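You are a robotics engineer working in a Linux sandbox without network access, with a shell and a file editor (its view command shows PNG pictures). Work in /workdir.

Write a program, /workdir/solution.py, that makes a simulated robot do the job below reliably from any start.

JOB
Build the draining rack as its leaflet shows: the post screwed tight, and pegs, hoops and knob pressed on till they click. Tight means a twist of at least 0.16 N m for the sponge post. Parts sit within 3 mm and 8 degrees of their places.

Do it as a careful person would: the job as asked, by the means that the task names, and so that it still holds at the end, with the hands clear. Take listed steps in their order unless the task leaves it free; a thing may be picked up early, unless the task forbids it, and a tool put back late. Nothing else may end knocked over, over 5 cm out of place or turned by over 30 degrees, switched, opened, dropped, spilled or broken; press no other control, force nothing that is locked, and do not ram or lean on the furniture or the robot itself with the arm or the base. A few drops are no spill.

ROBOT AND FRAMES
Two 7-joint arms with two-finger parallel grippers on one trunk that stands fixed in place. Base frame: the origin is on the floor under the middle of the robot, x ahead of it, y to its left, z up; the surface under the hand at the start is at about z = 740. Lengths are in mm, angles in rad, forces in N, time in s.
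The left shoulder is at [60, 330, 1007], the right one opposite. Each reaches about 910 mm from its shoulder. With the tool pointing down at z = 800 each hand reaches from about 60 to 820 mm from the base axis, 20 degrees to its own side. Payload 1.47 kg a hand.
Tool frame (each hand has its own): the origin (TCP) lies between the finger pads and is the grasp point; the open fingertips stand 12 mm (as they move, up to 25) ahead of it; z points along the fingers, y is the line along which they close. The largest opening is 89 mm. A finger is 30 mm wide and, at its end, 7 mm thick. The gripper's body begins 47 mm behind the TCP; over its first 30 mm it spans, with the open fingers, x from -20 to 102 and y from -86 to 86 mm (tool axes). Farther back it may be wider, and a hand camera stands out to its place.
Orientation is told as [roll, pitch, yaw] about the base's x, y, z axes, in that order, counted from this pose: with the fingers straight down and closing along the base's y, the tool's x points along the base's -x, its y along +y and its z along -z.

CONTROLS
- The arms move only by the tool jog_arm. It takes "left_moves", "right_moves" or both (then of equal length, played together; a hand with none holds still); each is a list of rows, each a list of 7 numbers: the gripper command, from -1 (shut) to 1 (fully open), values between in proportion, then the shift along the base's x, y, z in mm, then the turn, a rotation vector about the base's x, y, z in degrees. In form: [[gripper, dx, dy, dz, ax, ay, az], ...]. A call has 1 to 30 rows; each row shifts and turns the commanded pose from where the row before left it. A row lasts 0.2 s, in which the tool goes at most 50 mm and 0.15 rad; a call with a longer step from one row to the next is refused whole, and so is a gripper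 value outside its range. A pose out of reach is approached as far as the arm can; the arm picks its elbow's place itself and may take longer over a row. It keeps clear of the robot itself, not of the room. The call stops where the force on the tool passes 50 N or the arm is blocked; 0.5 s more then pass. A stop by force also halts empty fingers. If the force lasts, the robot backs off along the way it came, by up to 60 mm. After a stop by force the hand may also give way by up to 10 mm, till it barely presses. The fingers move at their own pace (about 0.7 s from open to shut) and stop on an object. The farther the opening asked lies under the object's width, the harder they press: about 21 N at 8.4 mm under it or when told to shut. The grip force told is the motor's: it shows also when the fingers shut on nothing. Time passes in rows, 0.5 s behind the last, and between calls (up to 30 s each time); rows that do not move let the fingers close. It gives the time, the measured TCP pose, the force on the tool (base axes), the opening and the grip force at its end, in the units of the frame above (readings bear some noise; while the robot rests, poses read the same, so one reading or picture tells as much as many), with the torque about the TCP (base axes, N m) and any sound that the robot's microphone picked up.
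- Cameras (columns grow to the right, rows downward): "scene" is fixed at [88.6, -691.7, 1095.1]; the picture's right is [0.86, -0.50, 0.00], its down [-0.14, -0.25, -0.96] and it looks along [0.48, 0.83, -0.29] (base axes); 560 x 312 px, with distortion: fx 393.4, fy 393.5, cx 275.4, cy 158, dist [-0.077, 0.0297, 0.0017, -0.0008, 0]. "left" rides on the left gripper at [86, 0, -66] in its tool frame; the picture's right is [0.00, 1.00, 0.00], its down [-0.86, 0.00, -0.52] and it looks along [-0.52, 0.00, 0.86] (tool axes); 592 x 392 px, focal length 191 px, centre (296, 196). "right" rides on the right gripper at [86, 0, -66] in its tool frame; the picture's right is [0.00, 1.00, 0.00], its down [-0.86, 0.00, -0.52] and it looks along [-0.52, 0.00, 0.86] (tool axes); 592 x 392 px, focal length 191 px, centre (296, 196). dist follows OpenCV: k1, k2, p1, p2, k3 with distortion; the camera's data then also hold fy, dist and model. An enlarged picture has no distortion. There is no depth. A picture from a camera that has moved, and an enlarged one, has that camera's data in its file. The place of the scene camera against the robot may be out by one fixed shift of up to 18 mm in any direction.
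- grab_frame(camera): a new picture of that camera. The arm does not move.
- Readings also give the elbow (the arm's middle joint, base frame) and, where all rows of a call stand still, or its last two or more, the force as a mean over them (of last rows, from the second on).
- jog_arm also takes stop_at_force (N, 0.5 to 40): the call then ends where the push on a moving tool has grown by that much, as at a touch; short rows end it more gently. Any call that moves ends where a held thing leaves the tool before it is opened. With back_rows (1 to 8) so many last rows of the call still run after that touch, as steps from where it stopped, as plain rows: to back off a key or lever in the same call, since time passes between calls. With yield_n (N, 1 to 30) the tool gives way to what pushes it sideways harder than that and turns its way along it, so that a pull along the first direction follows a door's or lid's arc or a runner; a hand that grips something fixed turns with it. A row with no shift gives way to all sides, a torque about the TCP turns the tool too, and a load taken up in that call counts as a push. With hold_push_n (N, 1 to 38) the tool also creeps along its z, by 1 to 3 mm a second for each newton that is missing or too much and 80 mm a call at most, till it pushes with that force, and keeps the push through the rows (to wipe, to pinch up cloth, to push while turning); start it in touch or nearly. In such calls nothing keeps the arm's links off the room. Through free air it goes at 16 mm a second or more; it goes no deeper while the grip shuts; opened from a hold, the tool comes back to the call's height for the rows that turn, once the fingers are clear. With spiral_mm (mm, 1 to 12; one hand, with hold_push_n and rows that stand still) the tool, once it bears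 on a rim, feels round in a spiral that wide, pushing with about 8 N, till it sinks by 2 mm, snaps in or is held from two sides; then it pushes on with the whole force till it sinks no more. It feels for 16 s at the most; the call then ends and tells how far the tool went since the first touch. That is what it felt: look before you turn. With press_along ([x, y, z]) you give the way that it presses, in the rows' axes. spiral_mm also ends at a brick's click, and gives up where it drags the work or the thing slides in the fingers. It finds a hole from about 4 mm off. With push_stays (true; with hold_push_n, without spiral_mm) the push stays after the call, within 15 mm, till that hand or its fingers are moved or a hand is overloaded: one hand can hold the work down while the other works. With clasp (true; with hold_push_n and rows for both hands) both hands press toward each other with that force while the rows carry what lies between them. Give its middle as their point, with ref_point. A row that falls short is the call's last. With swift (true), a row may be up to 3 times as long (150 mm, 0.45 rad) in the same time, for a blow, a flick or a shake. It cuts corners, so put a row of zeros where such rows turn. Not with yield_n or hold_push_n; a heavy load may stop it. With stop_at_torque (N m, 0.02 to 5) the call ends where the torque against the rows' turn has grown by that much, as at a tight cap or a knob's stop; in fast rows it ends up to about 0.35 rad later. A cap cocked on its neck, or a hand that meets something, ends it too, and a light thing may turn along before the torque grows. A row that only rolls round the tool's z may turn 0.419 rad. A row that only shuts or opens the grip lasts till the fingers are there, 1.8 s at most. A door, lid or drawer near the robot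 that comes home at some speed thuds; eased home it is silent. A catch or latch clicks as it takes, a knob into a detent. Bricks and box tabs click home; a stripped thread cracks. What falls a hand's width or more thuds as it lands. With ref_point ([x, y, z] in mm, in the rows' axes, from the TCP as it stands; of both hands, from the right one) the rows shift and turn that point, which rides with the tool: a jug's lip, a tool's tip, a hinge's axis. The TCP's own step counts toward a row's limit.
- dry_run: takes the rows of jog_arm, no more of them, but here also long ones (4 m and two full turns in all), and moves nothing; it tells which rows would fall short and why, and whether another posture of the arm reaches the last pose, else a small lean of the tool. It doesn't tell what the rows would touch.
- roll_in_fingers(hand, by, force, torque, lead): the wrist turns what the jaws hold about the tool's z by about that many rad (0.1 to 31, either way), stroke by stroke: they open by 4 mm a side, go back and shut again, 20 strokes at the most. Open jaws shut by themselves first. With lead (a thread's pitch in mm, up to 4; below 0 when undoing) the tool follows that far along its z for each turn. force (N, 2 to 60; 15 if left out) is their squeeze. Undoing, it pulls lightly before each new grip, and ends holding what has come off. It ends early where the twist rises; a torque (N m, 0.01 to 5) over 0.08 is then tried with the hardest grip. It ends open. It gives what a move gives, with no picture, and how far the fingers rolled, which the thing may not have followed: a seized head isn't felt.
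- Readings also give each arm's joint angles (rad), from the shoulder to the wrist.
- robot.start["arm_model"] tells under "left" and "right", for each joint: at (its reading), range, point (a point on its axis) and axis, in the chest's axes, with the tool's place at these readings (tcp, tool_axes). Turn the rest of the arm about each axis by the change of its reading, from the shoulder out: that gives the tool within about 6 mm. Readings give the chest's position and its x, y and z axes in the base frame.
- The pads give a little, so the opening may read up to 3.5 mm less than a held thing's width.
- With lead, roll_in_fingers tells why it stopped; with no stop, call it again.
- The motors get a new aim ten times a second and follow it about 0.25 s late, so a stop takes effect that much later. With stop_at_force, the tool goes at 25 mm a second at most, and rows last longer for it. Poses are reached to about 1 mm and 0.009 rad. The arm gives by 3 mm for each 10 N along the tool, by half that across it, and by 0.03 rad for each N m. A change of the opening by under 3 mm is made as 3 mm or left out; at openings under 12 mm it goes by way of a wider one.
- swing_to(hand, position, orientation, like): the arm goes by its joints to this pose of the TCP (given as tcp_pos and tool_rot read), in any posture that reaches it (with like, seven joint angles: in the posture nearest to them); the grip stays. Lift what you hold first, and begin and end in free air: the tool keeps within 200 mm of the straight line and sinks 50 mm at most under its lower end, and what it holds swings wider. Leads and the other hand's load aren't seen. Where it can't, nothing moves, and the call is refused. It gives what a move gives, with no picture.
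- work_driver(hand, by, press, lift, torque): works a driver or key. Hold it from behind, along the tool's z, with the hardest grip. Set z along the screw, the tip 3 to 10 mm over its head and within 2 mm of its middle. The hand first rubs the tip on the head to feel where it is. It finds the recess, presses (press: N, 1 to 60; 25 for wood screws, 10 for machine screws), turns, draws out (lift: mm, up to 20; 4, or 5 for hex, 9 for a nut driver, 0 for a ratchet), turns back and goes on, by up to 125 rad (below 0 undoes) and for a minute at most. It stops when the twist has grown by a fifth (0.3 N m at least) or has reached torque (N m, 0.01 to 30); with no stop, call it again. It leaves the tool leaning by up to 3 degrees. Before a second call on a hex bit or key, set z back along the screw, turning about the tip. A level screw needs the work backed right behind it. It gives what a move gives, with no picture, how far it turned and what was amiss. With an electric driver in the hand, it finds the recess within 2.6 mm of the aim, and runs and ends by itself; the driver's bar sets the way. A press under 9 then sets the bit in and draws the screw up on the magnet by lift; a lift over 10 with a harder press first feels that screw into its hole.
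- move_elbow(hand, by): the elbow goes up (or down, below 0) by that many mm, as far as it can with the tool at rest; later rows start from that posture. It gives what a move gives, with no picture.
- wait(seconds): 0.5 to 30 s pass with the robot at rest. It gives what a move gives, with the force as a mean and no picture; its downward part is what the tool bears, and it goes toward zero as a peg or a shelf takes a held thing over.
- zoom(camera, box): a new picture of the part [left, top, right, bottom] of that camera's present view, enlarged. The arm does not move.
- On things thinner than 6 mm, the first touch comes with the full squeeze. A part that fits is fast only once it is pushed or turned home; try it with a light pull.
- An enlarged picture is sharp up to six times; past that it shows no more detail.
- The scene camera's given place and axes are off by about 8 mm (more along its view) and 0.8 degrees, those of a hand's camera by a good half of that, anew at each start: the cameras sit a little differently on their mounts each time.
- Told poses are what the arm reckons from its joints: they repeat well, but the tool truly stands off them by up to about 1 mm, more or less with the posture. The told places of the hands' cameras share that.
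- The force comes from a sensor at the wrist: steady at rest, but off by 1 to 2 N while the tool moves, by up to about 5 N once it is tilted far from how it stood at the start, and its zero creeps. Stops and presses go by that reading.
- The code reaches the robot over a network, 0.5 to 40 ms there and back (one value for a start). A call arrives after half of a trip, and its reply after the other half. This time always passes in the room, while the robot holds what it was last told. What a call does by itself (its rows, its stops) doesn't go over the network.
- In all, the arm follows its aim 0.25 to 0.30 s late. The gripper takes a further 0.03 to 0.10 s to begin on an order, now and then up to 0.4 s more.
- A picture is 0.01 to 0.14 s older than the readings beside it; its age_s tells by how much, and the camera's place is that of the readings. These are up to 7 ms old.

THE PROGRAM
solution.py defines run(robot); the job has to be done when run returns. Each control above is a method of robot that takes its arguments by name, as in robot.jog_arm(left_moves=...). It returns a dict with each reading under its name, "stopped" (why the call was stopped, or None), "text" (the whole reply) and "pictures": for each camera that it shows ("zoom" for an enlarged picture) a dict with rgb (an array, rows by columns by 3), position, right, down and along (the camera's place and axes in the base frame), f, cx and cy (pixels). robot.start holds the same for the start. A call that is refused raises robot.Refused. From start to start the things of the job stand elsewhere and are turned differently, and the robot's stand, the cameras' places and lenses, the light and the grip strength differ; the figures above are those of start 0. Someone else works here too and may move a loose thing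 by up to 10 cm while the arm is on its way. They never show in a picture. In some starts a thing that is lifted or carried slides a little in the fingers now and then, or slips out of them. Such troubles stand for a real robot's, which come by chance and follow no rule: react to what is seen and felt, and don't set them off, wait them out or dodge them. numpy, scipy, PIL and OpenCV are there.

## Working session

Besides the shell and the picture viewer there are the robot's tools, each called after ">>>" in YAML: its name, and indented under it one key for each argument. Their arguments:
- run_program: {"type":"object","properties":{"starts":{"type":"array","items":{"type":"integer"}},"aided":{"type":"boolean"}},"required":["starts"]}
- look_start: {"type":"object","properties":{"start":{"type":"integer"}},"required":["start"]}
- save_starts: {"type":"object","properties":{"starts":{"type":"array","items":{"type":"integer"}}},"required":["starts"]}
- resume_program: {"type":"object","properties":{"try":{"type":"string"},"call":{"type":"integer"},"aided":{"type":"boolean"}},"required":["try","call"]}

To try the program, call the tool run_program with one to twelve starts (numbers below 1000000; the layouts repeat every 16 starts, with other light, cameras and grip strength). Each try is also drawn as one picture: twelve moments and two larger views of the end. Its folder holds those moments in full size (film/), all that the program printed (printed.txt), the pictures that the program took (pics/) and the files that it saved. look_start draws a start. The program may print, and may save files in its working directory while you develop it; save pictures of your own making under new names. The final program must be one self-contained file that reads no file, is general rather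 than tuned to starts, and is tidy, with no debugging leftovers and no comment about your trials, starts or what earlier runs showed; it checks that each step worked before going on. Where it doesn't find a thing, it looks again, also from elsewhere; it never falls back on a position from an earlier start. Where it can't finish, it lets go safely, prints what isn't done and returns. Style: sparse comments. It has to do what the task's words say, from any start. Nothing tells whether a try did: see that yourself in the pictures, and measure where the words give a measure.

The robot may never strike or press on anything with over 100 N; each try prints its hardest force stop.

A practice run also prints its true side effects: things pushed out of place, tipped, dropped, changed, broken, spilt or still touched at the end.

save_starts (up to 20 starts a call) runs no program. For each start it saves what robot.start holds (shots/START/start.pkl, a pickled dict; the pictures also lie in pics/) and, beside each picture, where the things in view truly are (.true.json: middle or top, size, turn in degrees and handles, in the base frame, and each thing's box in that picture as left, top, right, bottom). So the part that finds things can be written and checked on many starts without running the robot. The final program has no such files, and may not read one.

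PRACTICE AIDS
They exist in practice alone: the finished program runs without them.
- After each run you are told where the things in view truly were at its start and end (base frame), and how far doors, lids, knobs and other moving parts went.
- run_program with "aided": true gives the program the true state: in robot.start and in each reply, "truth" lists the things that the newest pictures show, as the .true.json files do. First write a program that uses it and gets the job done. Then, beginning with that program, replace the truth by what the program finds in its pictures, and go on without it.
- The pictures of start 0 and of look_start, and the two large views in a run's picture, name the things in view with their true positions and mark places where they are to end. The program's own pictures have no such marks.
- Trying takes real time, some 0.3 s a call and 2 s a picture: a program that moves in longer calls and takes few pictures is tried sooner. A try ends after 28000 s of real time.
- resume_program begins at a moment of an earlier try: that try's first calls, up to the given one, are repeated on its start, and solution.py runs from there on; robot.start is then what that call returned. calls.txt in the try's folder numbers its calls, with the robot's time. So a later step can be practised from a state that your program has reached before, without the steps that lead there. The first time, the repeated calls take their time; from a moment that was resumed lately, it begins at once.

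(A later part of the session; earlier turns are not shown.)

```bash
cd /workdir; cat src/g_plan.py src/f_terrain.py
```

```text
# ---------------------------------------------------------------- ways to hold and to move a part

PAD = 15.5
STILL, BACK = np.eye(4), shift(z=-15)


@dataclass(eq=False)
class Grip:
    pose: np.ndarray        # of the tool, in the part's frame
    centre: np.ndarray      # between the pads: x along them, y across them, z along the part
    width: float
    price: float
    fits: bool              # whether the part can be fitted in this grip
    skew: float = 0.0       # degrees by which the shutting fingers have to swing the part round
    play: float = 14.0      # how much wider than the part the fingers open

    @property
    def gap(self):
        return self.width + self.play + 0.5 * abs(self.skew)

    def on(self, poses):
        return about((poses @ self.centre)[..., :3, 3], self.skew) @ poses @ self.pose


def make_grip(lean, corner, out, height, width, heading=0, side=1, price=0.0, fits=True):
    """The tool leans by lean from the part's axis; the pads' upper (1) or lower (-1) corner is at this height and this far out from it."""
    pose = (turn(Z, heading) @ shift(out, 0, height) @ turn(Y, -lean) @ frame(np.diag([side, -side, -1]), 0)
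            @ shift(-side * corner * PAD, 0, -fingertip(width)))
    centre = turn(Z, heading) @ shift(z=height - corner * 5)
    return Grip(pose, centre, width, price + 0.008 * min(lean, 45) + 0.15 * (side < 0), fits)


def from_above(height, width, headings=(0,), leans=(0, 15, 30, 45), **more):
    return [make_grip(lean, -1, -PAD * (1 - 0.85 * lean / 45) * np.cos(np.radians(lean)), height, width, heading, side, **more)
            for lean in leans for side in ((1, -1) if lean else (1,)) for heading in headings]


def from_aside(middle, bite, width, leans, headings=(0,), **more):
    """Grips on a lying part: the pads meet it about a middle height and reach down past its axis by bite."""
    grips = []
    for lean in leans:
        corner = 1 if lean <= 90 else -1
        slope = np.tan(np.radians(min(lean, 180 - lean, 89)))
        height = middle + corner * min(PAD, bite * (slope - 1 / slope) / 2)
        grips += [make_grip(lean, corner, bite, height, width, heading, side, **more) for heading in headings for side in (1, -1)]
    return grips


def hoop_grips():
    """On the bar and a little way into one bend, so that the hoop can't swing; a lying hoop is taken by a leg."""
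    grips = [make_grip(lean, -1, 0.32 * lean - 25.5, 66 - 0.3 * lean, 5.7, 90, side) for lean in (0, 15, 30, 45) for side in (1, -1)]
    grips.append(make_grip(0, -1, -5.5, 66, 5.7, 90))
    for grip in grips:
        grip.centre = turn(Z, 90) @ shift(z=75)
    legs = from_aside(44, 4, 5.7, (45, 60, 90), range(-30, 31, 15), fits=False)
    return grips + carried(legs, shift(y=35)) + carried(legs, shift(y=-35))


def carried(grips, pose):
    return [replace(grip, pose=pose @ grip.pose, centre=pose @ grip.centre, fits=False) for grip in grips]


def skewed(grips):
    return [replace(grip, skew=skew, price=grip.price + abs(skew) / 20, fits=False) for grip in grips for skew in (-45, -22, 22, 45)]


def shallow(*places):
    """Grips with just the fingertips, at places (height, width) along a part that lies among other things."""
    return [grip for middle, width in places for grip in from_aside(middle, 2.5, width, (55, 90, 125), price=1.5, fits=False)]


def tumbling(kind, width):
    """Grips with which a short part is turned a quarter, from either end to its side or back."""
    grips = [make_grip(lean, -1, min(width / 2 - 0.3 - 2 * PAD * np.cos(np.radians(lean)), -3), 0.3, width, side=side, price=0.5, fits=False)
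             for lean, side in ((54, 1), (36, -1))]
    return grips + carried(grips, kind.overturn)


GRIPS = {
    PEG: from_aside(45, 7, 13.4, (45, 55, 65, 75)) + from_aside(45, 7, 13.4, (30, 90, 110, 135, 150), fits=False)
    + skewed(from_aside(42, 7, 13.4, (55, 70, 120, 135))) + from_above(38, 13.6) + shallow((8, 26.4), (34, 14), (58, 12.8)),
    TIP: from_above(3, 18.5) + from_aside(11, 7, 18.5, (60, 75)) + from_aside(9, 7, 18.5, (90, 120), fits=False)
    + tumbling(TIP, 18.5) + shallow((9, 18.5)) + from_above(10, 18.5, leans=(0, 30), price=1.5),
    HOOP: hoop_grips(),
    POST: from_above(54, 12.7, leans=(0,)) + from_above(54, 12.7, leans=(15, 30), fits=False) + shallow((33, 17.7), (70, 12.7))
    + from_aside(40, 9, 17.7, (30, 45, 55, 65, 75, 90, 110, 135, 150), fits=False) + skewed(from_aside(40, 9, 17.7, (45, 65, 120, 140))),
    DISH: from_above(3, 60) + tumbling(DISH, 60) + from_above(8, 60, leans=(0, 30), price=1.5),
    HANGER: from_above(2.5, 46.8, range(0, 60, 15), (0, 15, 30)) + tumbling(HANGER, 46.8),
    KNOB: from_above(8, 21, leans=(0, 15, 30)) + tumbling(KNOB, 21) + shallow((10, 21)),
    BEAKER: from_above(55, 58) + from_aside(60, 10, 58, (45, 60)) + from_aside(25, 10, 58, (90, 120, 135), fits=False),
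    DIVIDER: from_above(81, 15.5, range(0, 90, 15), (0, 15, 30)) + from_aside(88, 5, 15.5, (30, 45, 55), range(0, 90, 15), fits=False)
    + from_aside(94, 6, 15.5, (75, 90), fits=False),
}
FOOT_GRIPS = from_above(6.5, 30, leans=(32, 40))
FINGERTIPS = np.array([make_grip(lean, -1, -2 if lean else -PAD, 0, 0).pose for lean in (0, 15, 30)])


def alike(kind, pose):
    """The poses in which a part of this kind looks as it does in the given one."""
    count = kind.folds or 24
    return pose @ turn(Z, np.arange(count) * 360 / count)


def pinches(kind, count, dice):
    """Random lines along which a part can be pinched, across its round pieces or from end to end: frames (y along it) and width."""
    for solid in kind.solids:
        rings = solid.reshape(2, -1, 3)
        start, end = rings.mean(1)
        length, radius = norm(end - start), norm(rings - rings.mean(1, keepdims=True), axis=2).mean()
        if len(solid) > 8 and length > 6:
            axes = frame(Rotation.align_vectors([end - start], [Z])[0].as_matrix(), start) @ turn(Z, dice.uniform(0, 360, count))
            yield axes @ shifts(np.outer(dice.uniform(2, length - 2, count), Z)), 2 * radius
    if kind.ends and kind.height < 25:
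        places = np.outer(dice.uniform(0, np.max(kind.solids[0][:, 0]) - 3, count), X) + kind.height / 2 * Z
        yield turn(Z, dice.uniform(0, 360, count)) @ shifts(places) @ turn(X, 90), kind.height


class Planner:
    def __init__(self, arms):
        self.arms, self.failed = arms, []

    def costs(self, arm, poses, openings, terrain, cant=1.0):
        """What it costs to bring the hand to each of these tool poses; cant limits how far its jaws may be from level."""
        cost = np.full(len(poses), np.inf)
        lean = angle_between(poses[:, :3, 2], -Z)
        able = np.flatnonzero((lean < 77) & (abs(poses[:, 2, 1]) < cant) & (norm(arm.wrist(poses) - arm.pivots[0], axis=1) < STRETCH + 10))
        if len(able):
            cost[able] = terrain.crowding(arm, poses[able], openings) + (lean[able] / 70) ** 4
        for other, pose in self.failed:
            cost += 2 * (other is arm) * (norm((poses - pose)[:, :3, 3], axis=1) < 110) * (norm(turn_between(pose, poses), axis=1) < 0.3)
        return cost

    def best(self, arms, tools, openings, terrain, *stages):
        """The arm and the tool pose, out of some, for which all stages of a motion come cheapest."""
        tools = tools.reshape(-1, 4, 4)
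        costs = np.tile(angle_between(tools[:, :3, 2], -Z) / 20, (len(arms), 1))
        for arm, cost in zip(arms, costs):
            for stage in stages:
                cost += self.costs(arm, stage @ tools, openings, terrain)
                if np.isfinite(cost).any():
                    cost[np.isfinite(cost)] += arm.strain(stage @ tools[np.isfinite(cost)], terrain)
        if not np.isfinite(costs).any():
            raise NoRoom("there is no room for the hand")
        side, index = np.unravel_index(costs.argmin(), costs.shape)
        return arms[side], tools[index]

    def options(self, kind, poses, terrain, ways):
        """For each of a part's poses and each way (arm, grip) to hold it: the least cost, and the tool's pose for it."""
        variants = np.array([alike(kind, pose) for pose in poses])
        tools = np.array([np.concatenate([grip.on(variants[:1]), variants[1:] @ grip.pose]) for _, grip in ways])
        cost = np.array([self.costs(arm, tool.reshape(-1, 4, 4), (grip.width, grip.gap), terrain, 0.15).reshape(tool.shape[:2])
                         for (arm, grip), tool in zip(ways, tools)])
        for arm in self.arms:
            chosen = np.isfinite(cost) & np.array([other is arm for other, _ in ways])[:, None, None]
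            if chosen.any():
                cost[chosen] += arm.strain(tools[chosen], terrain)
        best = cost.argmin(2)[..., None, None, None]
        return cost.min(2).T, np.swapaxes(np.take_along_axis(tools, best, 2)[:, :, 0], 0, 1)

    def plan(self, part, terrain, busy, seat=None, rests=()):
        """The first move on the cheapest way to a part's seat, by way of rests on the table if need be; without a seat, to a rest."""
        ways = [(arm, grip) for arm in self.arms for grip in GRIPS[part.kind] if len(rests) or grip.fits]
        cost, tools = self.options(part.kind, [part.pose, *rests] + [seat] * (seat is not None), terrain, ways)
        togo = np.zeros(len(cost) - 1)
        if seat is not None:
            cost[-1, [not grip.fits for _, grip in ways]] = togo[:-1] = np.inf
        legs = cost[:, None] + cost[None, 1:] + [2 + grip.price + 0.3 * (arm is not busy) for arm, grip in ways]
        leg = legs.min(2)
        for _ in range(3):
            togo = np.minimum(togo, (leg[1:] + togo).min(1))
        stop = np.argmin(leg[0] + togo)
        way = legs[0, stop].argmin()
        arm, grip = ways[way]
        return Move(leg[0, stop] + togo[stop], part, arm, grip, tools[0, way], tools[stop + 1, way] @ inv(grip.pose), stop == len(rests))

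    def improvise(self, part, terrain):
        """The best of many random grips for lifting a part out of a tight place, if any of them fits."""
        dice, points, moves = np.random.default_rng(len(self.failed)), skin(part.solids, 2 + part.kind.height / 30), []
        count = 60000 // (len(part.kind.solids) + 1)
        for centres, width in pinches(part.kind, count, dice):
            centres = part.pose @ centres @ turn(Y, dice.uniform(0, 360, count))
            out, bite, tip = dice.uniform(-13, 13, count), dice.uniform(2.5, 10, count), fingertip(width)
            tools, openings = centres @ shifts(np.c_[out, 0 * out, bite - tip]), (round(width), round(width + 8))
            price = 0.02 * norm(centres[:, :3, 3] - part.middle, axis=1) - 0.15 * bite + 0.03 * abs(out) + 3 * abs(tools[:, 2, 1])
            for arm in self.arms:
                cost = price + self.costs(arm, tools, openings, terrain, 0.6)
                best = np.argsort(cost)[:min(300, np.isfinite(cost).sum())]
                x, y, z = np.moveaxis(apply(inv(tools[best]), points), -1, 0)
                best = best[~((abs(x) < PAD + 2) & (z < tip + 1.5) & (abs(y) > width / 2 + 1.2) | (z < -34)).any(1)]
                if len(best):
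                    cost = cost[best] + terrain.crowding(arm, tools[best] @ BACK, openings) + arm.strain(tools[best], terrain)
                    tool, centre = tools[best[cost.argmin()]], centres[best[cost.argmin()]]
                    grip = Grip(inv(part.pose) @ tool, inv(part.pose) @ centre, width, 0, False, play=8)
                    moves.append(Move(cost.min(), part, arm, grip, tool, None, False))
        return min((move for move in moves if np.isfinite(move.cost)), key=lambda move: move.cost, default=None)

    def stroke(self, part, terrain, ground):
        """How the shut fingertips can rake a part towards more room, if they can: the arm, its first pose and the way."""
        dice, count, top = np.random.default_rng(len(self.failed)), 30000, np.vstack(part.solids)[:, 2].max()
        ways = np.arange(0, 71, 5)[:, None, None] * spin(np.outer(np.arange(24) * np.pi / 12, Z))[:, 0]
        points = apply(part.pose, core(part.kind))
        stuck = (ground.depth((points + ways[:, :, None])[..., None, :], 0) > 2).mean(2)
        gain = terrain.room(part.middle + ways, top + 15) - 0.1 * ways[..., 0]
        gain = np.where(np.maximum.accumulate(stuck) < stuck[0] + 0.04, gain - gain[0], 0)
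        pick = dice.integers(24, size=count)
        ways, gain = ways[gain.argmax(0), np.arange(24)][pick], gain.max(0)[pick]
        rear = ((part.middle - points) @ unit(ways).T).max(0)
        behind, down = dice.uniform(0.4 * rear, rear + 10), dice.uniform(2, 16, count)
        tools = join(np.c_[np.zeros((count, 3)), dice.uniform(-1.1, 1.1, (count, 2)), dice.uniform(-np.pi, np.pi, count)])
        corners = apply(tools, box((-14.5, 14.5), (-6, 6), [fingertip(0)]))
        tools[:, :3, 3] = part.middle * (1, 1, 0) + np.outer(top - down, Z) - unit(ways) * behind[:, None]
        tools[:, :3, 3] -= corners[np.arange(count), corners[..., 2].argmin(1)]
        ways, strokes = ways + unit(ways) * np.maximum(behind - rear, 0)[:, None], []
        for arm in self.arms:
            cost = np.where(gain > 5, -0.25 * gain - 0.4 * down, np.inf)
            for share in np.linspace(0, 1, 5):
                free = np.isfinite(cost)
                cost[free] += self.costs(arm, shifts(share * ways[free]) @ tools[free], (0,), terrain) / 3
            best = np.argsort(cost)[:min(100, np.isfinite(cost).sum())]
            if len(best):
                cost = cost[best] + arm.strain(tools[best], terrain) + arm.strain(shifts(ways[best]) @ tools[best], terrain)
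                strokes.append((cost.min(), arm, tools[best[cost.argmin()]], ways[best[cost.argmin()]]))
        return min((stroke for stroke in strokes if np.isfinite(stroke[0])), key=lambda stroke: stroke[0], default=[None])[1:]


@dataclass(eq=False)
class Move:
    cost: float
    part: Part
    arm: Arm
    grip: Grip
    pick: np.ndarray        # the tool's pose for taking the part
    goal: np.ndarray        # the part's pose at the end; None if any free place will do
    final: bool             # whether that is its seat
# ---------------------------------------------------------------- what is in the way

MAP_LOW, MAP_HIGH, MAP_STEP = np.array([200.0, -760.0]), np.array([1000.0, 760.0]), 2.0
MARGINS = (2, 5, 9, 15, 22)


def clutter_map(views, parts, front):
    """Heights of the things that are no part of the job: the space that no view shows to be empty."""
    solids = [solid for part in parts for solid in part.solids]
    filled, weight = volume(views, "thing", MAP_LOW, MAP_HIGH, 32, [view.hand() | view.cover(solids, 3) for view in views])
    full = np.uint8((filled > 0.8) & (weight > 1.5))
    layer, heights = cv2.morphologyEx(full[:5].min(0), cv2.MORPH_OPEN, np.ones((4, 4), np.uint8)), np.zeros_like(full[0])
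    for level, cells in enumerate(full):
        layer = cv2.morphologyEx(cells, cv2.MORPH_OPEN, np.ones((3, 3), np.uint8)) & cv2.dilate(layer, disc(1))
        heights[layer > 0] = (level + 1) * CELL
    heights = cv2.resize(heights, None, fx=CELL / MAP_STEP, fy=CELL / MAP_STEP, interpolation=cv2.INTER_NEAREST)
    heights[:max(0, int((front - MAP_LOW[0]) / MAP_STEP))] = 0
    return heights * (Terrain(0 * heights, parts).grown[15] == 0)


def skin(solids, spacing):
    """Points spread over the faces of some solids."""
    points = []
    for solid in solids:
        for corners in solid[ConvexHull(solid).simplices]:
            count = int(norm(corners - corners[[1, 2, 0]], axis=1).max() / spacing * 1.5) + 1
            i, j = np.triu_indices(count + 1)
            points.append(np.c_[i, j - i, count - j] @ corners / count)
    points = np.vstack(points)
    points = points[np.argsort(-norm(points - points.mean(0), axis=1))]
    return points[np.unique(np.round(points / spacing), axis=0, return_index=True)[1]]


@lru_cache(None)
def hand_skin(*openings):
    """Points on the fingers and on the rest of the hand, at these openings."""
    return (skin([s for opening in openings for s in finger_solids(opening)], 4),
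            skin(gripper_solids(max(openings))[4:] + WRIST, 11))


class Terrain:
    """A map of heights above the table."""

    def __init__(self, clutter, parts):
        solids = [solid for part in parts for solid in (placed(part.pose, RELIEF) if part.kind is BASE else part.solids)]
        top = np.zeros_like(clutter)
        for solid in sorted(solids, key=lambda s: s[:, 2].max()):
            corners = np.int32(np.round((solid[:, :2] - MAP_LOW)[:, ::-1] / MAP_STEP * 8))
            cv2.fillConvexPoly(top, cv2.convexHull(corners), int(np.clip(round(solid[:, 2].max() - TABLE), 0, 255)), shift=3)
        self.top = np.maximum(top, clutter)
        self.grown = {margin: cv2.dilate(self.top, disc(margin / MAP_STEP)) for margin in (0, *MARGINS)}
        self.grown["wrist"] = cv2.dilate(self.grown[22], np.ones((43, 43), np.uint8))

    def cells(self, points):
        cells = np.int32((points[..., :2] - MAP_LOW) / MAP_STEP + 0.5).clip(0, np.array(self.top.shape) - 1)
        return cells[..., 0], cells[..., 1]

    def depth(self, points, margin):
        """How far the deepest point lies under the top of whatever is within the margin of it."""
        return (self.grown[margin][self.cells(points)] + (TABLE - points[..., 2])).max(-1)

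    def room(self, points, level):
        """How far each point is from whatever rises above a level, up to a hand's width."""
        return np.minimum(cv2.distanceTransform(np.uint8(self.top < level - TABLE), cv2.DIST_L2, 3)[self.cells(points)] * MAP_STEP, 80)

    def crowding(self, arm, poses, openings):
        """A cost for each tool pose that grows as the room around the hand shrinks; infinite if it would touch."""
        cost = np.where(self.depth(arm.wrist(poses)[:, None], "wrist") < -52, 0, np.inf)
        for near, wide, price, step in ((2, 5, np.inf, 12), *zip(MARGINS, MARGINS[1:], (np.inf, 2.0, 0.6, 0.25), (1,) * 4)):
            free = np.isfinite(cost)
            fingers, body = (apply(poses[free], points[::step]) for points in hand_skin(*openings))
            cost[free] += np.where((self.depth(fingers, near) > -0.5) | (self.depth(body, wide) > -near - 2), price, 0)
        return cost

    def free_spots(self, area, near, count):
        """Places within the hull of some points that have room around them, the roomiest and nearest first."""
        inside = cv2.fillConvexPoly(np.zeros_like(self.top), cv2.convexHull(np.int32((area - MAP_LOW)[:, ::-1] / MAP_STEP)), 1)
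        room = cv2.distanceTransform(np.uint8(self.top == 0) & cv2.dilate(inside, disc(20)), cv2.DIST_L2, 3) * MAP_STEP
        places = np.moveaxis(np.indices(room.shape), 0, -1) * MAP_STEP + MAP_LOW
        score = np.minimum(room, 80) - 0.05 * norm(places - near, axis=2)
        spots = []
        for _ in range(count):
            spots.append(places[np.unravel_index(score.argmax(), score.shape)])
            score[norm(places - spots[-1], axis=2) < 90] = -np.inf
        return spots
```

```bash
cd /workdir; cat src/a_math.py src/b_shapes.py
```

```text
"""Builds the draining rack. Lengths are in mm; poses are 4x4 matrices in the robot's base frame."""
from contextlib import suppress
from dataclasses import dataclass, replace
from functools import lru_cache

import cv2
import numpy as np
from scipy.spatial import ConvexHull
from scipy.spatial.transform import Rotation

TABLE = 740.0
X, Y, Z = np.eye(3)
DOWN = np.diag([-1.0, 1.0, -1.0])
inv = np.linalg.inv
norm = np.linalg.norm


class Trouble(Exception):
    """A step did not work out."""


class NoRoom(Trouble):
    """The hand can't get to a place."""


# ---------------------------------------------------------------- poses

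def frame(rotation, position):
    rotation = np.asarray(rotation, float)
    pose = np.zeros(rotation.shape[:-2] + (4, 4))
    pose[..., :3, :3], pose[..., :3, 3], pose[..., 3, 3] = rotation, position, 1
    return pose


def shift(x=0.0, y=0.0, z=0.0):
    return frame(np.eye(3), (x, y, z))


def shifts(places):
    return frame(np.broadcast_to(np.eye(3), np.shape(places) + (3,)), places)


def spin(vector):
    return Rotation.from_rotvec(vector).as_matrix()


def turn(axis, degrees):
    return frame(spin(np.multiply.outer(np.radians(degrees), axis)), 0)


def about(point, degrees):
    """A turn about the upright line through a point."""
    return shifts(point) @ turn(Z, degrees) @ inv(shifts(point))


def nudge(six):
    return frame(spin(six[3:]), six[:3])


def apply(pose, points):
    return points @ np.swapaxes(pose[..., :3, :3], -1, -2) + (pose[..., None, :3, 3] if np.ndim(points) > 1 else pose[..., :3, 3])


def unit(vector):
    return vector / np.maximum(norm(vector, axis=-1, keepdims=True), 1e-9)


def turn_between(a, b):
    return Rotation.from_matrix(b[..., :3, :3] @ np.swapaxes(a[..., :3, :3], -1, -2)).as_rotvec()


def angle_between(a, b):
    return np.degrees(np.arccos(np.clip(np.sum(a * b, -1), -1, 1)))


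def wrap(angle, period=2 * np.pi):
    return (angle + period / 2) % period - period / 2


def split(pose):
    """A tool pose as position, lean from straight down (two numbers) and twist."""
    along = pose[..., :3, 2]
    axis = np.cross(-Z, along)
    lean = unit(axis) * np.arctan2(norm(axis, axis=-1), -along[..., 2])[..., None]
    rest = spin(-lean) @ pose[..., :3, :3] @ DOWN
    twist = np.arctan2(rest[..., 1, 0], rest[..., 0, 0])
    return np.concatenate([pose[..., :3, 3], lean[..., :2], twist[..., None]], -1)


def join(six):
    flat = np.reshape(six, (-1, 6))
    rotation = spin(flat[:, 3:] * [1, 1, 0]) @ spin(flat[:, 3:] * Z) @ DOWN
    return frame(rotation, flat[:, :3]).reshape(np.shape(six)[:-1] + (4, 4))


# ---------------------------------------------------------------- shapes: lists of convex solids, each given by its corners

def lathe(bottom, top, radius, top_radius=None, x=0.0, y=0.0, sides=36):
    angles = np.arange(sides) * 2 * np.pi / sides
    ring = np.c_[np.cos(angles), np.sin(angles), np.zeros(sides)] * (1 + (np.pi / sides) ** 2 / 3)
    return np.vstack([ring * radius + (x, y, bottom), ring * (top_radius or radius) + (x, y, top)])


def box(xs, ys, zs):
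    return np.array([(x, y, z) for x in xs for y in ys for z in zs], float)


def rod(start, end, radius):
    along = unit(np.subtract(end, start, dtype=float))
    across = unit(np.cross(along, X if abs(along[0]) < 0.9 else Y))
    pose = frame(np.array([across, np.cross(along, across), along]).T, start)
    return apply(pose, lathe(0, norm(np.subtract(end, start)), radius, sides=20))


def placed(pose, solids):
    return [apply(pose, solid) for solid in solids]


def fingertip(opening):
    return np.sqrt(55 ** 2 - (35.47 - (89 - opening) / 2) ** 2) - 30.04


def finger_solids(opening):
    tip, inner = fingertip(opening) - 0.55, opening / 2 + 0.4
    pad = [(side * (12.85 + 2.7 * np.cos(a)), z + way * 2.7 * np.sin(a))
           for side in (-1, 1) for way, z in ((1, tip - 2.7), (-1, tip - 36.3)) for a in np.linspace(0, np.pi / 2, 4)]
    return ([np.array([(x, side * y, z) for x, z in pad for y in (inner, inner + 6.6)]) for side in (-1, 1)]
            + [box((-7.6, 7.6), (side * (inner + 2), side * (inner + 13.4)), (tip - 36, tip - 11)) for side in (-1, 1)])


def gripper_solids(opening):
    """The fingers, their links and, last, the body."""
    tip, inner = fingertip(opening), opening / 2
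    links = [np.vstack([box((-18, 18), (side * (inner + 3), side * (inner + 25)), [tip - 42]),
                        box((-18, 18), (side * 15, side * (inner + 46)), (tip - 66, tip - 86))]) for side in (-1, 1)]
    return finger_solids(opening) + links + [np.vstack([box((-22, 22), (-51, 51), [-42]), box((-37, 37), (-51, 51), (-85, -150))])]


WRIST = [box((78, 106), (-14, 14), (-94, -62)), rod((92, 0, -78), (37, 0, -122), 8), box((-56, -33), (-20, 20), (-117, -80)),
         lathe(-290, -150, 46, sides=16)]

PEG_STUDS = [(x, 57) for x in (-118, -72, -26, 20)]
HOOP_STUDS = [(x, -25) for x in (-118, -84, -50, -16)]
POST_STUD, RING = (94, 51), (94, -37)
FLOOR = 12.0
TRAY = box((-139, 139), (-81, 81), (0, 16))
STUD_TOPS = ([lathe(23.3, 23.4, 5, None, x, y, 24) for x, y in PEG_STUDS]
             + [lathe(21.9, 22, 4, None, x, y + side, 24) for x, y in HOOP_STUDS for side in (-35, 35)])
RING_TOP = [lathe(21.1, 21.2, 33.5, None, *RING, 60)]
RELIEF = ([box((-139, 139), (-81, 81), (0, FLOOR))] + STUD_TOPS + RING_TOP + [lathe(FLOOR, 26, 6, None, *POST_STUD)]
          + [box((side * 135, side * 139), (-81, 81), (0, 16)) for side in (-1, 1)]
          + [box((-139, 139), (side * 77, side * 81), (0, 16)) for side in (-1, 1)])
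LEAFLET_LEAN = np.radians(29)


def hoop_solids():
    arch = [(0, 13.25 + 21.75 * np.cos(a), 52.85 + 21.75 * np.sin(a)) for a in np.linspace(0, np.pi / 2, 5)]
    line = [(0, 35, 15), *arch, *[(0, -y, z) for _, y, z in arch[::-1]], (0, -35, 15)]
    return ([lathe(0, 16.1, 9.5, y=y) for y in (-35, 35)] + [box((-5.9, 5.9), (-35, 35), (2, 13.8))]
            + [rod(a, b, 2.85) for a, b in zip(line, line[1:])])


def six_pins():
    return [lathe(8.3, 13.2, 2.7, None, 18.9 * np.cos(a), 18.9 * np.sin(a), 16) for a in np.arange(6) * np.pi / 3]


def vanes(bottom, top):
    return [apply(turn(Z, angle), box((-23.6, 23.6), (-1, 1), (bottom, top))) for angle in (-45, 45)]


def mouth(height, radius):
    return [lathe(height, height + 0.1, radius)], height, 1.7


@dataclass(eq=False)
class Kind:
    """A kind of part. Its frame lies in the middle of its underside, z up as it is fitted."""
    name: str
    colour: str
    solids: list
    tilts: tuple            # how it can rest on the table: degrees about its y axis, the usual way first
    folds: int = 0          # how many turns about z look alike; 0 if it is round
    marks: list = None      # details that show its turn
    ends: tuple = None      # what tells its ends apart: details, the height of their end and the contrast that shows them
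    faces: tuple = ()       # flat faces that shine

    @property
    def height(self):
        return np.vstack(self.solids)[:, 2].max()

    @property
    def overturn(self):
        return shift(z=self.height) @ turn(Y, 180)

    def rest(self, tilt):
        corners = apply(turn(Y, tilt), np.vstack(self.solids))
        return shift(-(corners[:, 0].min() + corners[:, 0].max()) / 2, 0, TABLE - corners[:, 2].min()) @ turn(Y, tilt)

    def turns(self, tilt, step):
        if tilt % 180:
            return np.arange(0, 360, step)
        return np.arange(0, 360 / self.folds, step) if self.folds else np.zeros(1)


BASE = Kind("base", "grey", [TRAY], (0,), 2)
PEG = Kind("cup peg", "green", [lathe(0, 15.4, 13.2), lathe(15.4, 70, 7.3, 5.9), lathe(70, 81.2, 4)], (96.1, 0))
TIP = Kind("peg tip", "red", [lathe(0, 14.6, 9.2), lathe(14.6, 18.5, 9.2, 6.9)], (0, 90, 180), ends=mouth(0, 4.4))
HOOP = Kind("plate hoop", "blue", hoop_solids(), (0, 95.6), 2)
POST = Kind("sponge post", "steel", [lathe(0, 17, 14.9), lathe(17, 50, 8.9), lathe(50, 91, 6.4), lathe(91, 111.5, 3.9)],
            (96.9, 0), faces=(lathe(16.7, 16.8, 14.9), lathe(91, 91.1, 5.35), lathe(112, 112.1, 2.7)))
DISH = Kind("sponge dish", "orange", [lathe(0, 15, 30, sides=60)], (0, 90, 180), ends=mouth(15, 27))
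HANGER = Kind("brush hanger", "yellow", [lathe(0, 8.3, 23.3, sides=60), *six_pins()], (0, 90, 180), 6, six_pins(), (six_pins(), 13.2, 2.4))
KNOB = Kind("knob", "black", [lathe(0, 19.3, 10.4)], (0, 90, 180), ends=mouth(0, 4.2))
BEAKER = Kind("cutlery beaker", "blue", [lathe(0, 79.3, 29, 28.8, sides=60)], (0, 90, 180), ends=mouth(79.3, 26.5))
DIVIDER = Kind("cutlery divider", "green", [lathe(0, 4.6, 24.7, sides=60), *vanes(4.6, 74.5), lathe(74.5, 96.2, 7.7)],
               (0, 95.7), 4, vanes(73.5, 74.5))
LEAFLET = Kind("leaflet", "white", [box((z * np.tan(LEAFLET_LEAN) - 4, 190), (-212, 212), (0, z + 12)) for z in range(0, 250, 12)], (0,))
KIT = {BEAKER: 1, DIVIDER: 1, HOOP: 4, PEG: 4, TIP: 4, DISH: 1, HANGER: 1, KNOB: 1, POST: 1}


@dataclass(eq=False)
class Seat:
    """A part's place on the base."""
    kind: Kind
    pose: np.ndarray
    entry: float            # how far above its place the part meets the rack
    click: bool = False


STEPS = ([Seat(PEG, shift(x, y, FLOOR), 11.5, True) for x, y in PEG_STUDS]
         + [Seat(TIP, shift(x, y, 83), 11) for x, y in PEG_STUDS]
         + [Seat(HOOP, shift(x, y, FLOOR), 10, True) for x, y in HOOP_STUDS]
         + [Seat(POST, shift(*POST_STUD, FLOOR), 12), Seat(DISH, shift(*POST_STUD, 62), 62),
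            Seat(HANGER, shift(*POST_STUD, 104), 20), Seat(KNOB, shift(*POST_STUD, 113), 11, True),
            Seat(BEAKER, shift(*RING, FLOOR), 9.2), Seat(DIVIDER, shift(*RING, 16) @ turn(Z, 45), 76)])


@dataclass(eq=False)
class Part:
    kind: Kind
    pose: np.ndarray
    askew: bool = False     # it leans on something, so it may lie anyhow

    @property
    def astray(self):
        """Whether it lies anywhere but flat on the bare table."""
        return self.askew or np.vstack(self.solids)[:, 2].min() > TABLE + 3

    @property
    def solids(self):
        return placed(self.pose, self.kind.solids)

    @property
    def middle(self):
        corners = np.vstack(self.solids)
        return (corners.min(0) + corners.max(0)) / 2
```

```bash
cd /workdir; cat src/c_arm.py src/d_vision.py
```

```text
# ---------------------------------------------------------------- the arms

ROW_SHIFT, ROW_TURN, ROW_ROLL = 46.0, 0.14, 0.4
FOLDED, STRETCH = 230.0, 647.0      # from the shoulder to the wrist
LENS = frame(np.array([[0, 1, 0], [-0.85574, 0, -0.5174], [-0.5174, 0, 0.85574]]).T, (86, 0, -66))


def duration(change):
    """How many rows a change of position, lean and twist takes."""
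    return np.maximum(norm(change[..., :3], axis=-1) / ROW_SHIFT, 1.1 * norm(change[..., 3:], axis=-1) / ROW_TURN)


def paced(way, slowness=1.0):
    """Poses along a way, one row apart."""
    way = np.array(way)
    clock = np.r_[0, np.cumsum(duration(np.diff(way, axis=0)) * slowness + 1e-6)]
    ticks = np.linspace(0, clock[-1], int(clock[-1] + 0.98) + 1)
    return join(np.stack([np.interp(ticks, clock, column) for column in way.T], 1))


class Arm:
    def __init__(self, robot, readings, side):
        self.robot, self.readings, self.side = robot, readings, side
        self.outward = 1 if side == "left" else -1
        model = robot.start["arm_model"][side]
        chest = frame(np.array(readings["chest axes"]).T, readings["chest position"])
        self.zero, self.limits = np.array(model["at"]), np.array(model["range"])
        self.pivots = apply(chest, np.array(model["point"]))
        self.axes = unit(np.array(model["axis"]) @ chest[:3, :3].T)
        self.tool = chest @ frame(np.array(model["tool_axes"]).T, model["tcp"])
        self.asked = 89.0
        self.lens = robot.start["pictures"][side]
        self.stand, self.mount, self.drift = np.eye(4), np.eye(4), np.eye(4)
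        self.white = np.full(3, 200.0)
        self.idle = np.zeros(3)         # the force that was read before the last touch
        self.heard = ""
        self.home = None                # the joint angles that it first rested at

    def read(self, name):
        return np.array(self.readings[f"{self.side}_{name}"], float)

    @property
    def told(self):
        return frame(Rotation.from_euler("xyz", self.read("tool_rot")).as_matrix() @ DOWN, self.read("tcp_pos"))

    @property
    def pose(self):
        told = self.told
        return self.stand @ frame(self.drift[:3, :3] @ told[:3, :3], self.drift[:3, 3] + told[:3, 3])

    @property
    def opening(self):
        return float(self.read("grip_width"))

    @property
    def roll(self):
        return self.read("joint angles")[6] * self.outward

    @property
    def contorted(self):
        joints = self.read("joint angles")
        return joints[5] < 0 or abs(joints[[0, 2, 4]]).max() > 2.2

    def wrist(self, poses):
        flange, along = apply(poses, -247 * Z), poses[..., :3, 2]
        inward = self.pivots[0] - flange
        return flange + 76 * unit(inward - along * np.sum(inward * along, -1, keepdims=True))

    def forward(self, joints):
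        """Tool pose, joint axes and joint places for a batch of joint angles."""
        chain, axes, pivots = np.tile(np.eye(4), (len(joints), 1, 1)), [], []
        for axis, pivot, angle in zip(self.axes, self.pivots, (joints - self.zero).T):
            axes.append(chain[:, :3, :3] @ axis)
            pivots.append(apply(chain, pivot))
            rotation = spin(np.outer(angle, axis))
            chain = chain @ frame(rotation, pivot - rotation @ pivot)
        return chain @ self.tool, np.stack(axes, 1), np.stack(pivots, 1)

    def follow(self, paths, joints):
        """For a batch of paths: the joint angles at the end, the least room (rad) left to a joint's limit, and the wrist's way."""
        joints = np.broadcast_to(joints, (len(paths), 7)).copy()
        room, wrists = np.full(len(paths), np.inf), []
        for step in range(paths.shape[1]):
            goal = paths[:, step]
            for _ in range(3):
                pose, axes, pivots = self.forward(joints)
                error = np.hstack([(goal - pose)[:, :3, 3] / 300, turn_between(pose, goal)])
                jacobian = np.dstack([np.cross(axes, pose[:, None, :3, 3] - pivots) / 300, axes])
                gain = jacobian.transpose(0, 2, 1) @ jacobian + 1e-3 * np.eye(6)
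                joints += np.clip((jacobian @ np.linalg.solve(gain, error[..., None]))[..., 0], -0.5, 0.5)
            left = np.minimum(joints - self.limits[:, 0], self.limits[:, 1] - joints).min(1)
            span = norm(pivots[:, 4] - pivots[:, 0], axis=1)
            left = np.minimum(left, np.minimum((STRETCH - span) / 60, (span - FOLDED) / 200))
            room = np.minimum(room, np.where(norm(error, axis=1) > 0.02, -1, left))
            wrists.append(pivots[:, 4])
        return joints, room, np.stack(wrists, 1)

    def course(self, goals):
        """Where the tool is and its change to some goal poses, twisting the way round that the last joint allows."""
        start = split(self.pose)
        change = split(goals) - start
        bearings = [np.arctan2(*(apply(pose, -150 * Z) - self.pivots[0])[..., 1::-1].T) for pose in (self.pose, goals)]
        roll = self.roll + bearings[0] - bearings[1]
        change[..., 5] = wrap(roll + change[..., 5]) - roll
        return start, change

    def strain(self, goals, terrain, least=0.08):
        """A cost for coming down on each goal from above; infinite where the joints or the wrist have no room."""
        start, change = self.course(shift(z=110) @ goals)
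        paths = join(start + change[:, None] * np.linspace(0, 1, 9)[1:, None])
        joints = self.follow(paths[:, :-1], self.read("joint angles"))[0]
        _, room, wrists = self.follow(np.stack([paths[:, -1], shift(z=55) @ goals, goals], 1), joints)
        over = -terrain.depth(wrists, "wrist")
        cost = 3 * np.maximum(0.4 - room, 0) + 0.06 * abs(change[:, 5]) + ramp(over, 75, 52)
        return np.where((room > least) & (over > 52), cost, np.inf)

    def line(self, goal, rows=1):
        start, change = self.course(goal)
        return join(start + change * np.linspace(0, 1, max(rows, int(duration(change)) + 1) + 1)[:, None])

    def rows(self, path):
        if len(path) < 2:
            return []
        steps = np.hstack([np.diff(path[:, :3, 3], axis=0), np.degrees(turn_between(path[:-1], path[1:]))])
        return [[self.asked / 44.5 - 1, *step] for step in steps.tolist()]

    def rolls(self, to):
        """Rows that only roll the wrist, until its last joint stands at this angle."""
        count = int(abs(to - self.roll) / ROW_ROLL) + 1
        return self.rows(self.pose @ turn(Z, np.degrees(np.linspace(0, self.roll - to, count + 1))))

    def call(self, name, **arguments):
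        try:
            reply = getattr(self.robot, name)(**arguments)
        except self.robot.Refused as refusal:
            raise Trouble(f"{name} was refused: {refusal}") from None
        self.readings.update(reply)
        self.heard += str(reply.get("heard") or "")
        return reply

    def jog(self, rows, **options):
        """Plays rows and tells why they were stopped, if they were."""
        for first in range(0, len(rows), 30):
            stopped = self.call("jog_arm", **{f"{self.side}_moves": rows[first:first + 30]}, **options)["stopped"]
            if stopped:
                return stopped
        return None

    def reaches(self, path):
        """Whether the arm would get to the end of a path, if need be after lifting its elbow."""
        rows = self.rows(path[np.unique(np.linspace(0, len(path) - 1, 25).round().astype(int))])

        def falls_short():
            return bool(rows) and f" {len(rows)} (" in self.call("dry_run", **{f"{self.side}_moves": rows})["text"]

        if not falls_short():
            return True
        self.call("move_elbow", hand=self.side, by=300)
        return not falls_short()

    def move(self, goal, rows=1, **options):
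        return self.jog(self.rows(self.line(goal, rows)), **options)

    def rest(self):
        """Brings the joints back to their resting posture, with the tool where it is."""
        joints = self.read("joint angles")
        if self.home is None:
            self.home = joints
        if abs(joints - self.home).max() > 0.9:
            with suppress(Trouble):
                self.call("swing_to", hand=self.side, position=self.read("tcp_pos").tolist(),
                          orientation=self.read("tool_rot").tolist(), like=self.home.tolist())

    def grip(self, opening):
        self.asked = float(np.clip(opening, 0, 89))
        self.move(self.pose)

    def lower(self, by, force, step=2.0):
        """Goes straight down until the push has grown by this force; tells whether it has."""
        goal, self.idle = shift(z=-by) @ self.pose, self.read("contact_force")
        touched = self.move(goal, int(by / step) + 1, stop_at_force=force)
        short = (self.pose - goal)[2, 3]
        if not touched and short > 3:       # the arm's aim now lies below the tool
            self.move(shift(z=short) @ self.pose)
        return bool(touched)

    def bear(self, force, depth):
        """Pushes down step by step, giving way to the sides, up to a force, a depth or a click; then eases off."""
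        start, sent, self.heard = self.pose, np.zeros(6), ""
        for _ in range(int(force + depth) // 2 + 4):
            excess = self.read("contact_force") - self.idle - (force + 1) * Z
            if self.heard or excess[2] > -1 or (start - self.pose)[2, 3] > depth:
                break
            step = np.r_[np.clip(excess * (0.35, 0.35, 0.8), -2.5, 2.5), np.degrees(turn_between(self.pose, start))]
            if self.jog([[self.asked / 44.5 - 1, *step.tolist()]]):
                return
            sent += step
        gone = np.r_[(self.pose - start)[:3, 3], np.degrees(turn_between(start, self.pose))]
        self.jog([[self.asked / 44.5 - 1, *((gone - sent) / 2).tolist()]] * 2)

    def twist(self, point):
        """The torque (N m) that the hand feels about the upright line through a point."""
        self.call("wait", seconds=0.5)
        return self.read("ft_torque")[2] + np.cross(self.pose[:3, 3] - point, self.read("contact_force"))[2] / 1000

    def look(self, points=None, margin=0):
        """A picture from this hand; given some points, an enlarged one of them and of what lies within a margin of them."""
        if points is None:
            view = View(self, self.call("grab_frame", camera=self.side)["pictures"][self.side])
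        else:
            seen, size = apply(inv(self.pose @ LENS @ self.mount), points), np.array(self.lens["rgb"].shape[1::-1])
            scale = self.lens["f"] / np.maximum(seen[:, 2:], 40)
            low, high = ((seen[:, :2] - margin) * scale).min(0), ((seen[:, :2] + margin) * scale).max(0)
            half = size / 2 * np.clip(((high - low) / size).max(), 0.3, 1)
            centre = np.clip((low + high + size) / 2, half, size - half)
            view = View(self, self.call("zoom", camera=self.side, box=np.r_[centre - half, centre + half].tolist())["pictures"]["zoom"])
        tool, told = view.told @ inv(LENS), self.told
        self.drift = frame(tool[:3, :3] @ told[:3, :3].T, (tool - told)[:3, 3])
        return view


def move_both(arms, goals):
    count = max(len(arm.line(goal)) - 1 for arm, goal in zip(arms, goals))
    rows = {f"{arm.side}_moves": arm.rows(arm.line(goal, count)) for arm, goal in zip(arms, goals)}
    for first in range(0, count, 30):
        if arms[0].call("jog_arm", **{name: moves[first:first + 30] for name, moves in rows.items()})["stopped"]:
            return


# ---------------------------------------------------------------- pictures

EDGE_WEIGHTS = {"green": (-1, 1, 0), "red": (1, -1, 0), "orange": (1, -0.5, -0.5), "yellow": (0.5, 0.5, -1), "blue": (-1, 0, 1),
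                "grey": (-0.3, -0.4, -0.2), "black": (-0.3, -0.4, -0.2), "white": (0.3, 0.4, 0.2)}
HUES = {"red": (1.2, -0.17), "orange": (0.58, -0.6), "yellow": (0.12, -0.8), "green": (-0.46, -0.8), "blue": (-0.33, 0.5)}


def ramp(value, zero, one):
    return np.clip((value - zero) / (one - zero), 0, 1)


class View:
    """A picture from a hand's camera."""

    def __init__(self, arm, picture):
        self.arm, self.rgb = arm, picture["rgb"]
        self.f, self.centre = picture["f"], np.array([picture["cx"], picture["cy"]]) - 0.5
        u, _, v = np.linalg.svd(np.array([picture["right"], picture["down"], picture["along"]]).T)
        self.told = frame(u @ v, picture["position"])
        self.opening = arm.opening
        self.smooth = cv2.GaussianBlur(self.rgb.astype(np.float32), (0, 0), 0.7)

    @property
    def pose(self):
        return self.arm.stand @ self.told @ self.arm.mount

    @property
    def tool(self):
        return self.arm.stand @ self.told @ inv(LENS)

    def pixels(self, points):
        return points[..., :2] / np.maximum(points[..., 2:], 5) * self.f + self.centre

    def project(self, points):
        return self.pixels(apply(inv(self.pose), points))

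    def contains(self, pixels, border=3):
        return ((pixels > border) & (pixels < np.array(self.rgb.shape[1::-1]) - 1 - border)).all(-1)

    def cover(self, solids, grow=0):
        """The pixels that these solids cover."""
        mask, to_camera = np.zeros(self.rgb.shape[:2], np.uint8), inv(self.pose)
        for solid in solids:
            corners = apply(to_camera, solid)
            if corners[:, 2].max() > 5:
                cv2.fillConvexPoly(mask, cv2.convexHull(np.round(self.pixels(corners) * 8).astype(np.int32)), 1, shift=3)
        return cv2.dilate(mask, disc(grow))

    def hand(self, body=True):
        return self.cover(placed(self.tool, gripper_solids(self.opening)[:None if body else -1]), 2 + self.f / 100)

    def shows(self, colour):
        """How much each pixel looks like this colour, from 0 to 1; "thing" is whatever is not table, floor or wall."""
        rgb = self.smooth / np.float32(self.arm.white) + 0.03
        light, chroma = rgb.mean(2), np.log(rgb[..., ::2] / rgb[..., 1:2])
        depth = norm(chroma, axis=2)

        def hue(nominal, tolerance):
            return ramp(angle_between(unit(chroma), unit(np.array(nominal))), tolerance + 10, tolerance)

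        if colour in HUES:
            return hue(HUES[colour], 25 if colour == "blue" else 10) * ramp(depth / norm(HUES[colour]), 0.2, 0.5)
        if colour == "grey":
            return ramp(light, 0.8, 0.68) * ramp(depth, 0.5, 0.3)
        ground = cv2.medianBlur(np.uint8(np.clip(light * 150, 0, 255)), 2 * int(self.f / (8 if colour == "black" else 20)) + 1) / 150
        if colour == "black":
            return ramp(light, 0.65, 0.45) * ramp(depth, 0.5, 0.3) * ramp(light / (ground + 0.01), 0.98, 0.78)
        grain = ramp(cv2.GaussianBlur(abs(light - ground) / (ground + 0.05), (0, 0), self.f / 160), 0.02, 0.08)
        if colour == "steel":
            return grain * ramp(cv2.dilate(depth, disc(2)), 0.35, 0.22) * ramp(cv2.GaussianBlur(light, (0, 0), 2), 0.5, 0.65)
        return np.maximum(ramp(light, 0.6, 0.45), np.maximum(grain, ramp(depth, 0.2, 0.35)) * (1 - hue((0.5, -0.85), 15) * ramp(depth, 0.1, 0.2)))


def disc(radius):
    return cv2.getStructuringElement(cv2.MORPH_ELLIPSE, (2 * int(radius) + 1,) * 2)


def sample(image, pixels):
    pixels = np.float32(pixels).reshape(len(pixels), -1, 2)
    return cv2.remap(image, pixels[..., 0], pixels[..., 1], cv2.INTER_LINEAR, borderMode=cv2.BORDER_REPLICATE)


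class Outline:
    """The outline of some solids in one view. place(x) gives their pose for the parameters x of a fit."""

    def __init__(self, view, solids, colour, place, hidden=None, error=0.15):
        self.view, self.solids, self.place, self.error = view, solids, place, error
        self.hidden = view.hand() if hidden is None else hidden
        self.image = view.smooth @ np.float32(EDGE_WEIGHTS[colour]) if colour in EDGE_WEIGHTS else view.smooth

    def to_camera(self, x):
        return inv(self.view.pose) @ self.place(x)

    def trace(self, x):
        """Points on the visible outline, their pixels and the outward normals there."""
        view, to_camera = self.view, self.to_camera(x)
        self.scale = view.f / max(apply(to_camera, np.mean([s.mean(0) for s in self.solids], 0))[2], 50)
        points, normals, union = [], [], np.zeros(view.rgb.shape[:2], np.uint8)
        for solid in self.solids:
            pixels = view.pixels(apply(to_camera, solid))
            order = cv2.convexHull(np.float32(pixels), returnPoints=False)[:, 0]
            cv2.fillConvexPoly(union, np.round(pixels[order] * 8).astype(np.int32), 1, shift=3)
            order = np.r_[order, order[0]]
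            sides = np.diff(pixels[order], axis=0)
            length = np.r_[0, np.cumsum(norm(sides, axis=1))]
            at = np.linspace(0, length[-1], int(np.clip(length[-1] / max(2, self.scale), 6, 300)), endpoint=False) + 1e-3
            points.append(np.stack([np.interp(at, length, column) for column in solid[order].T], 1))
            normals.append(unit(sides[np.searchsorted(length[:-1], at) - 1][:, ::-1] * (1, -1)))
        points, normals = np.vstack(points), np.vstack(normals)
        pixels = view.pixels(apply(to_camera, points))
        seen = (view.contains(pixels) & (sample(union, np.round(pixels + 1.6 * normals))[:, 0] == 0)
                & (sample(self.hidden, np.round(pixels))[:, 0] == 0))
        return points[seen], pixels[seen], normals[seen]

    def match(self, x, reach):
        """Looks for an edge within reach (mm) of each outline point."""
        self.points, pixels, self.normals = self.trace(x)
        self.edges, self.strength = pixels, np.zeros(len(pixels))
        if not len(pixels):
            return
        reach = max(2, round(reach * self.scale))
        steps = np.arange(-reach - 1, reach + 1.1, 0.5)
        values = sample(self.image, pixels[:, None] + self.normals[:, None] * steps[:, None])
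        drop, steps = values[:, :-4] - values[:, 4:], steps[2:-2]
        if drop.ndim == 3:
            drop = norm(drop, axis=2) / 2
        best = np.argmax(drop * np.exp(-0.5 * (steps / reach) ** 2), 1).clip(1, len(steps) - 2)
        before, self.strength, after = (drop[np.arange(len(best)), best + k] for k in (-1, 0, 1))
        peak = np.clip(0.5 * (before - after) / np.minimum(before - 2 * self.strength + after, -1e-6), -1, 1)
        self.edges = pixels + self.normals * (steps[best] + 0.5 * peak)[:, None]

    def misfit(self, x):
        pixels = self.view.pixels(apply(self.to_camera(x), self.points))
        return ((pixels - self.edges) * self.normals).sum(1) / self.scale

    def agrees(self, x):
        return (self.strength > 5) & (abs(self.misfit(x)) < max(0.5, 0.8 / self.scale))


def fit(outlines, spread, reaches=(4, 2, 1), start=0.0):
    """Parameters, each expected within its spread of zero, that lay the outlines on edges; and the share that lies on one."""
    spread = np.array(spread, float)
    x = start / np.maximum(spread, 1e-9)
    for reach in reaches:
        for outline in outlines:
            outline.match(x * spread, reach)

        def misfit(x):
            return np.concatenate([outline.misfit(x * spread) for outline in outlines])

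        trust = np.concatenate([np.clip(o.strength / 10 - 0.3, 0, 1) / (len(o.points) + 15) / o.error ** 2 for o in outlines])
        now = misfit(x)
        slope = np.array([misfit(x + 0.01 * e) - now if e @ spread else 0 * now for e in np.eye(len(x))]).T / 0.01
        step = np.zeros(len(x))
        for width in reach / np.array([1, 2, 3, 4, 4, 4]):
            weight = trust / (1 + ((now + slope @ step) / width) ** 2) ** 2
            step = -np.linalg.solve(slope.T * weight @ slope + np.eye(len(x)), slope.T @ (weight * now) + x)
        x = x + step
    agree = np.concatenate([outline.agrees(x * spread) for outline in outlines])
    return x * spread, agree.sum() / (len(agree) + 4)
```

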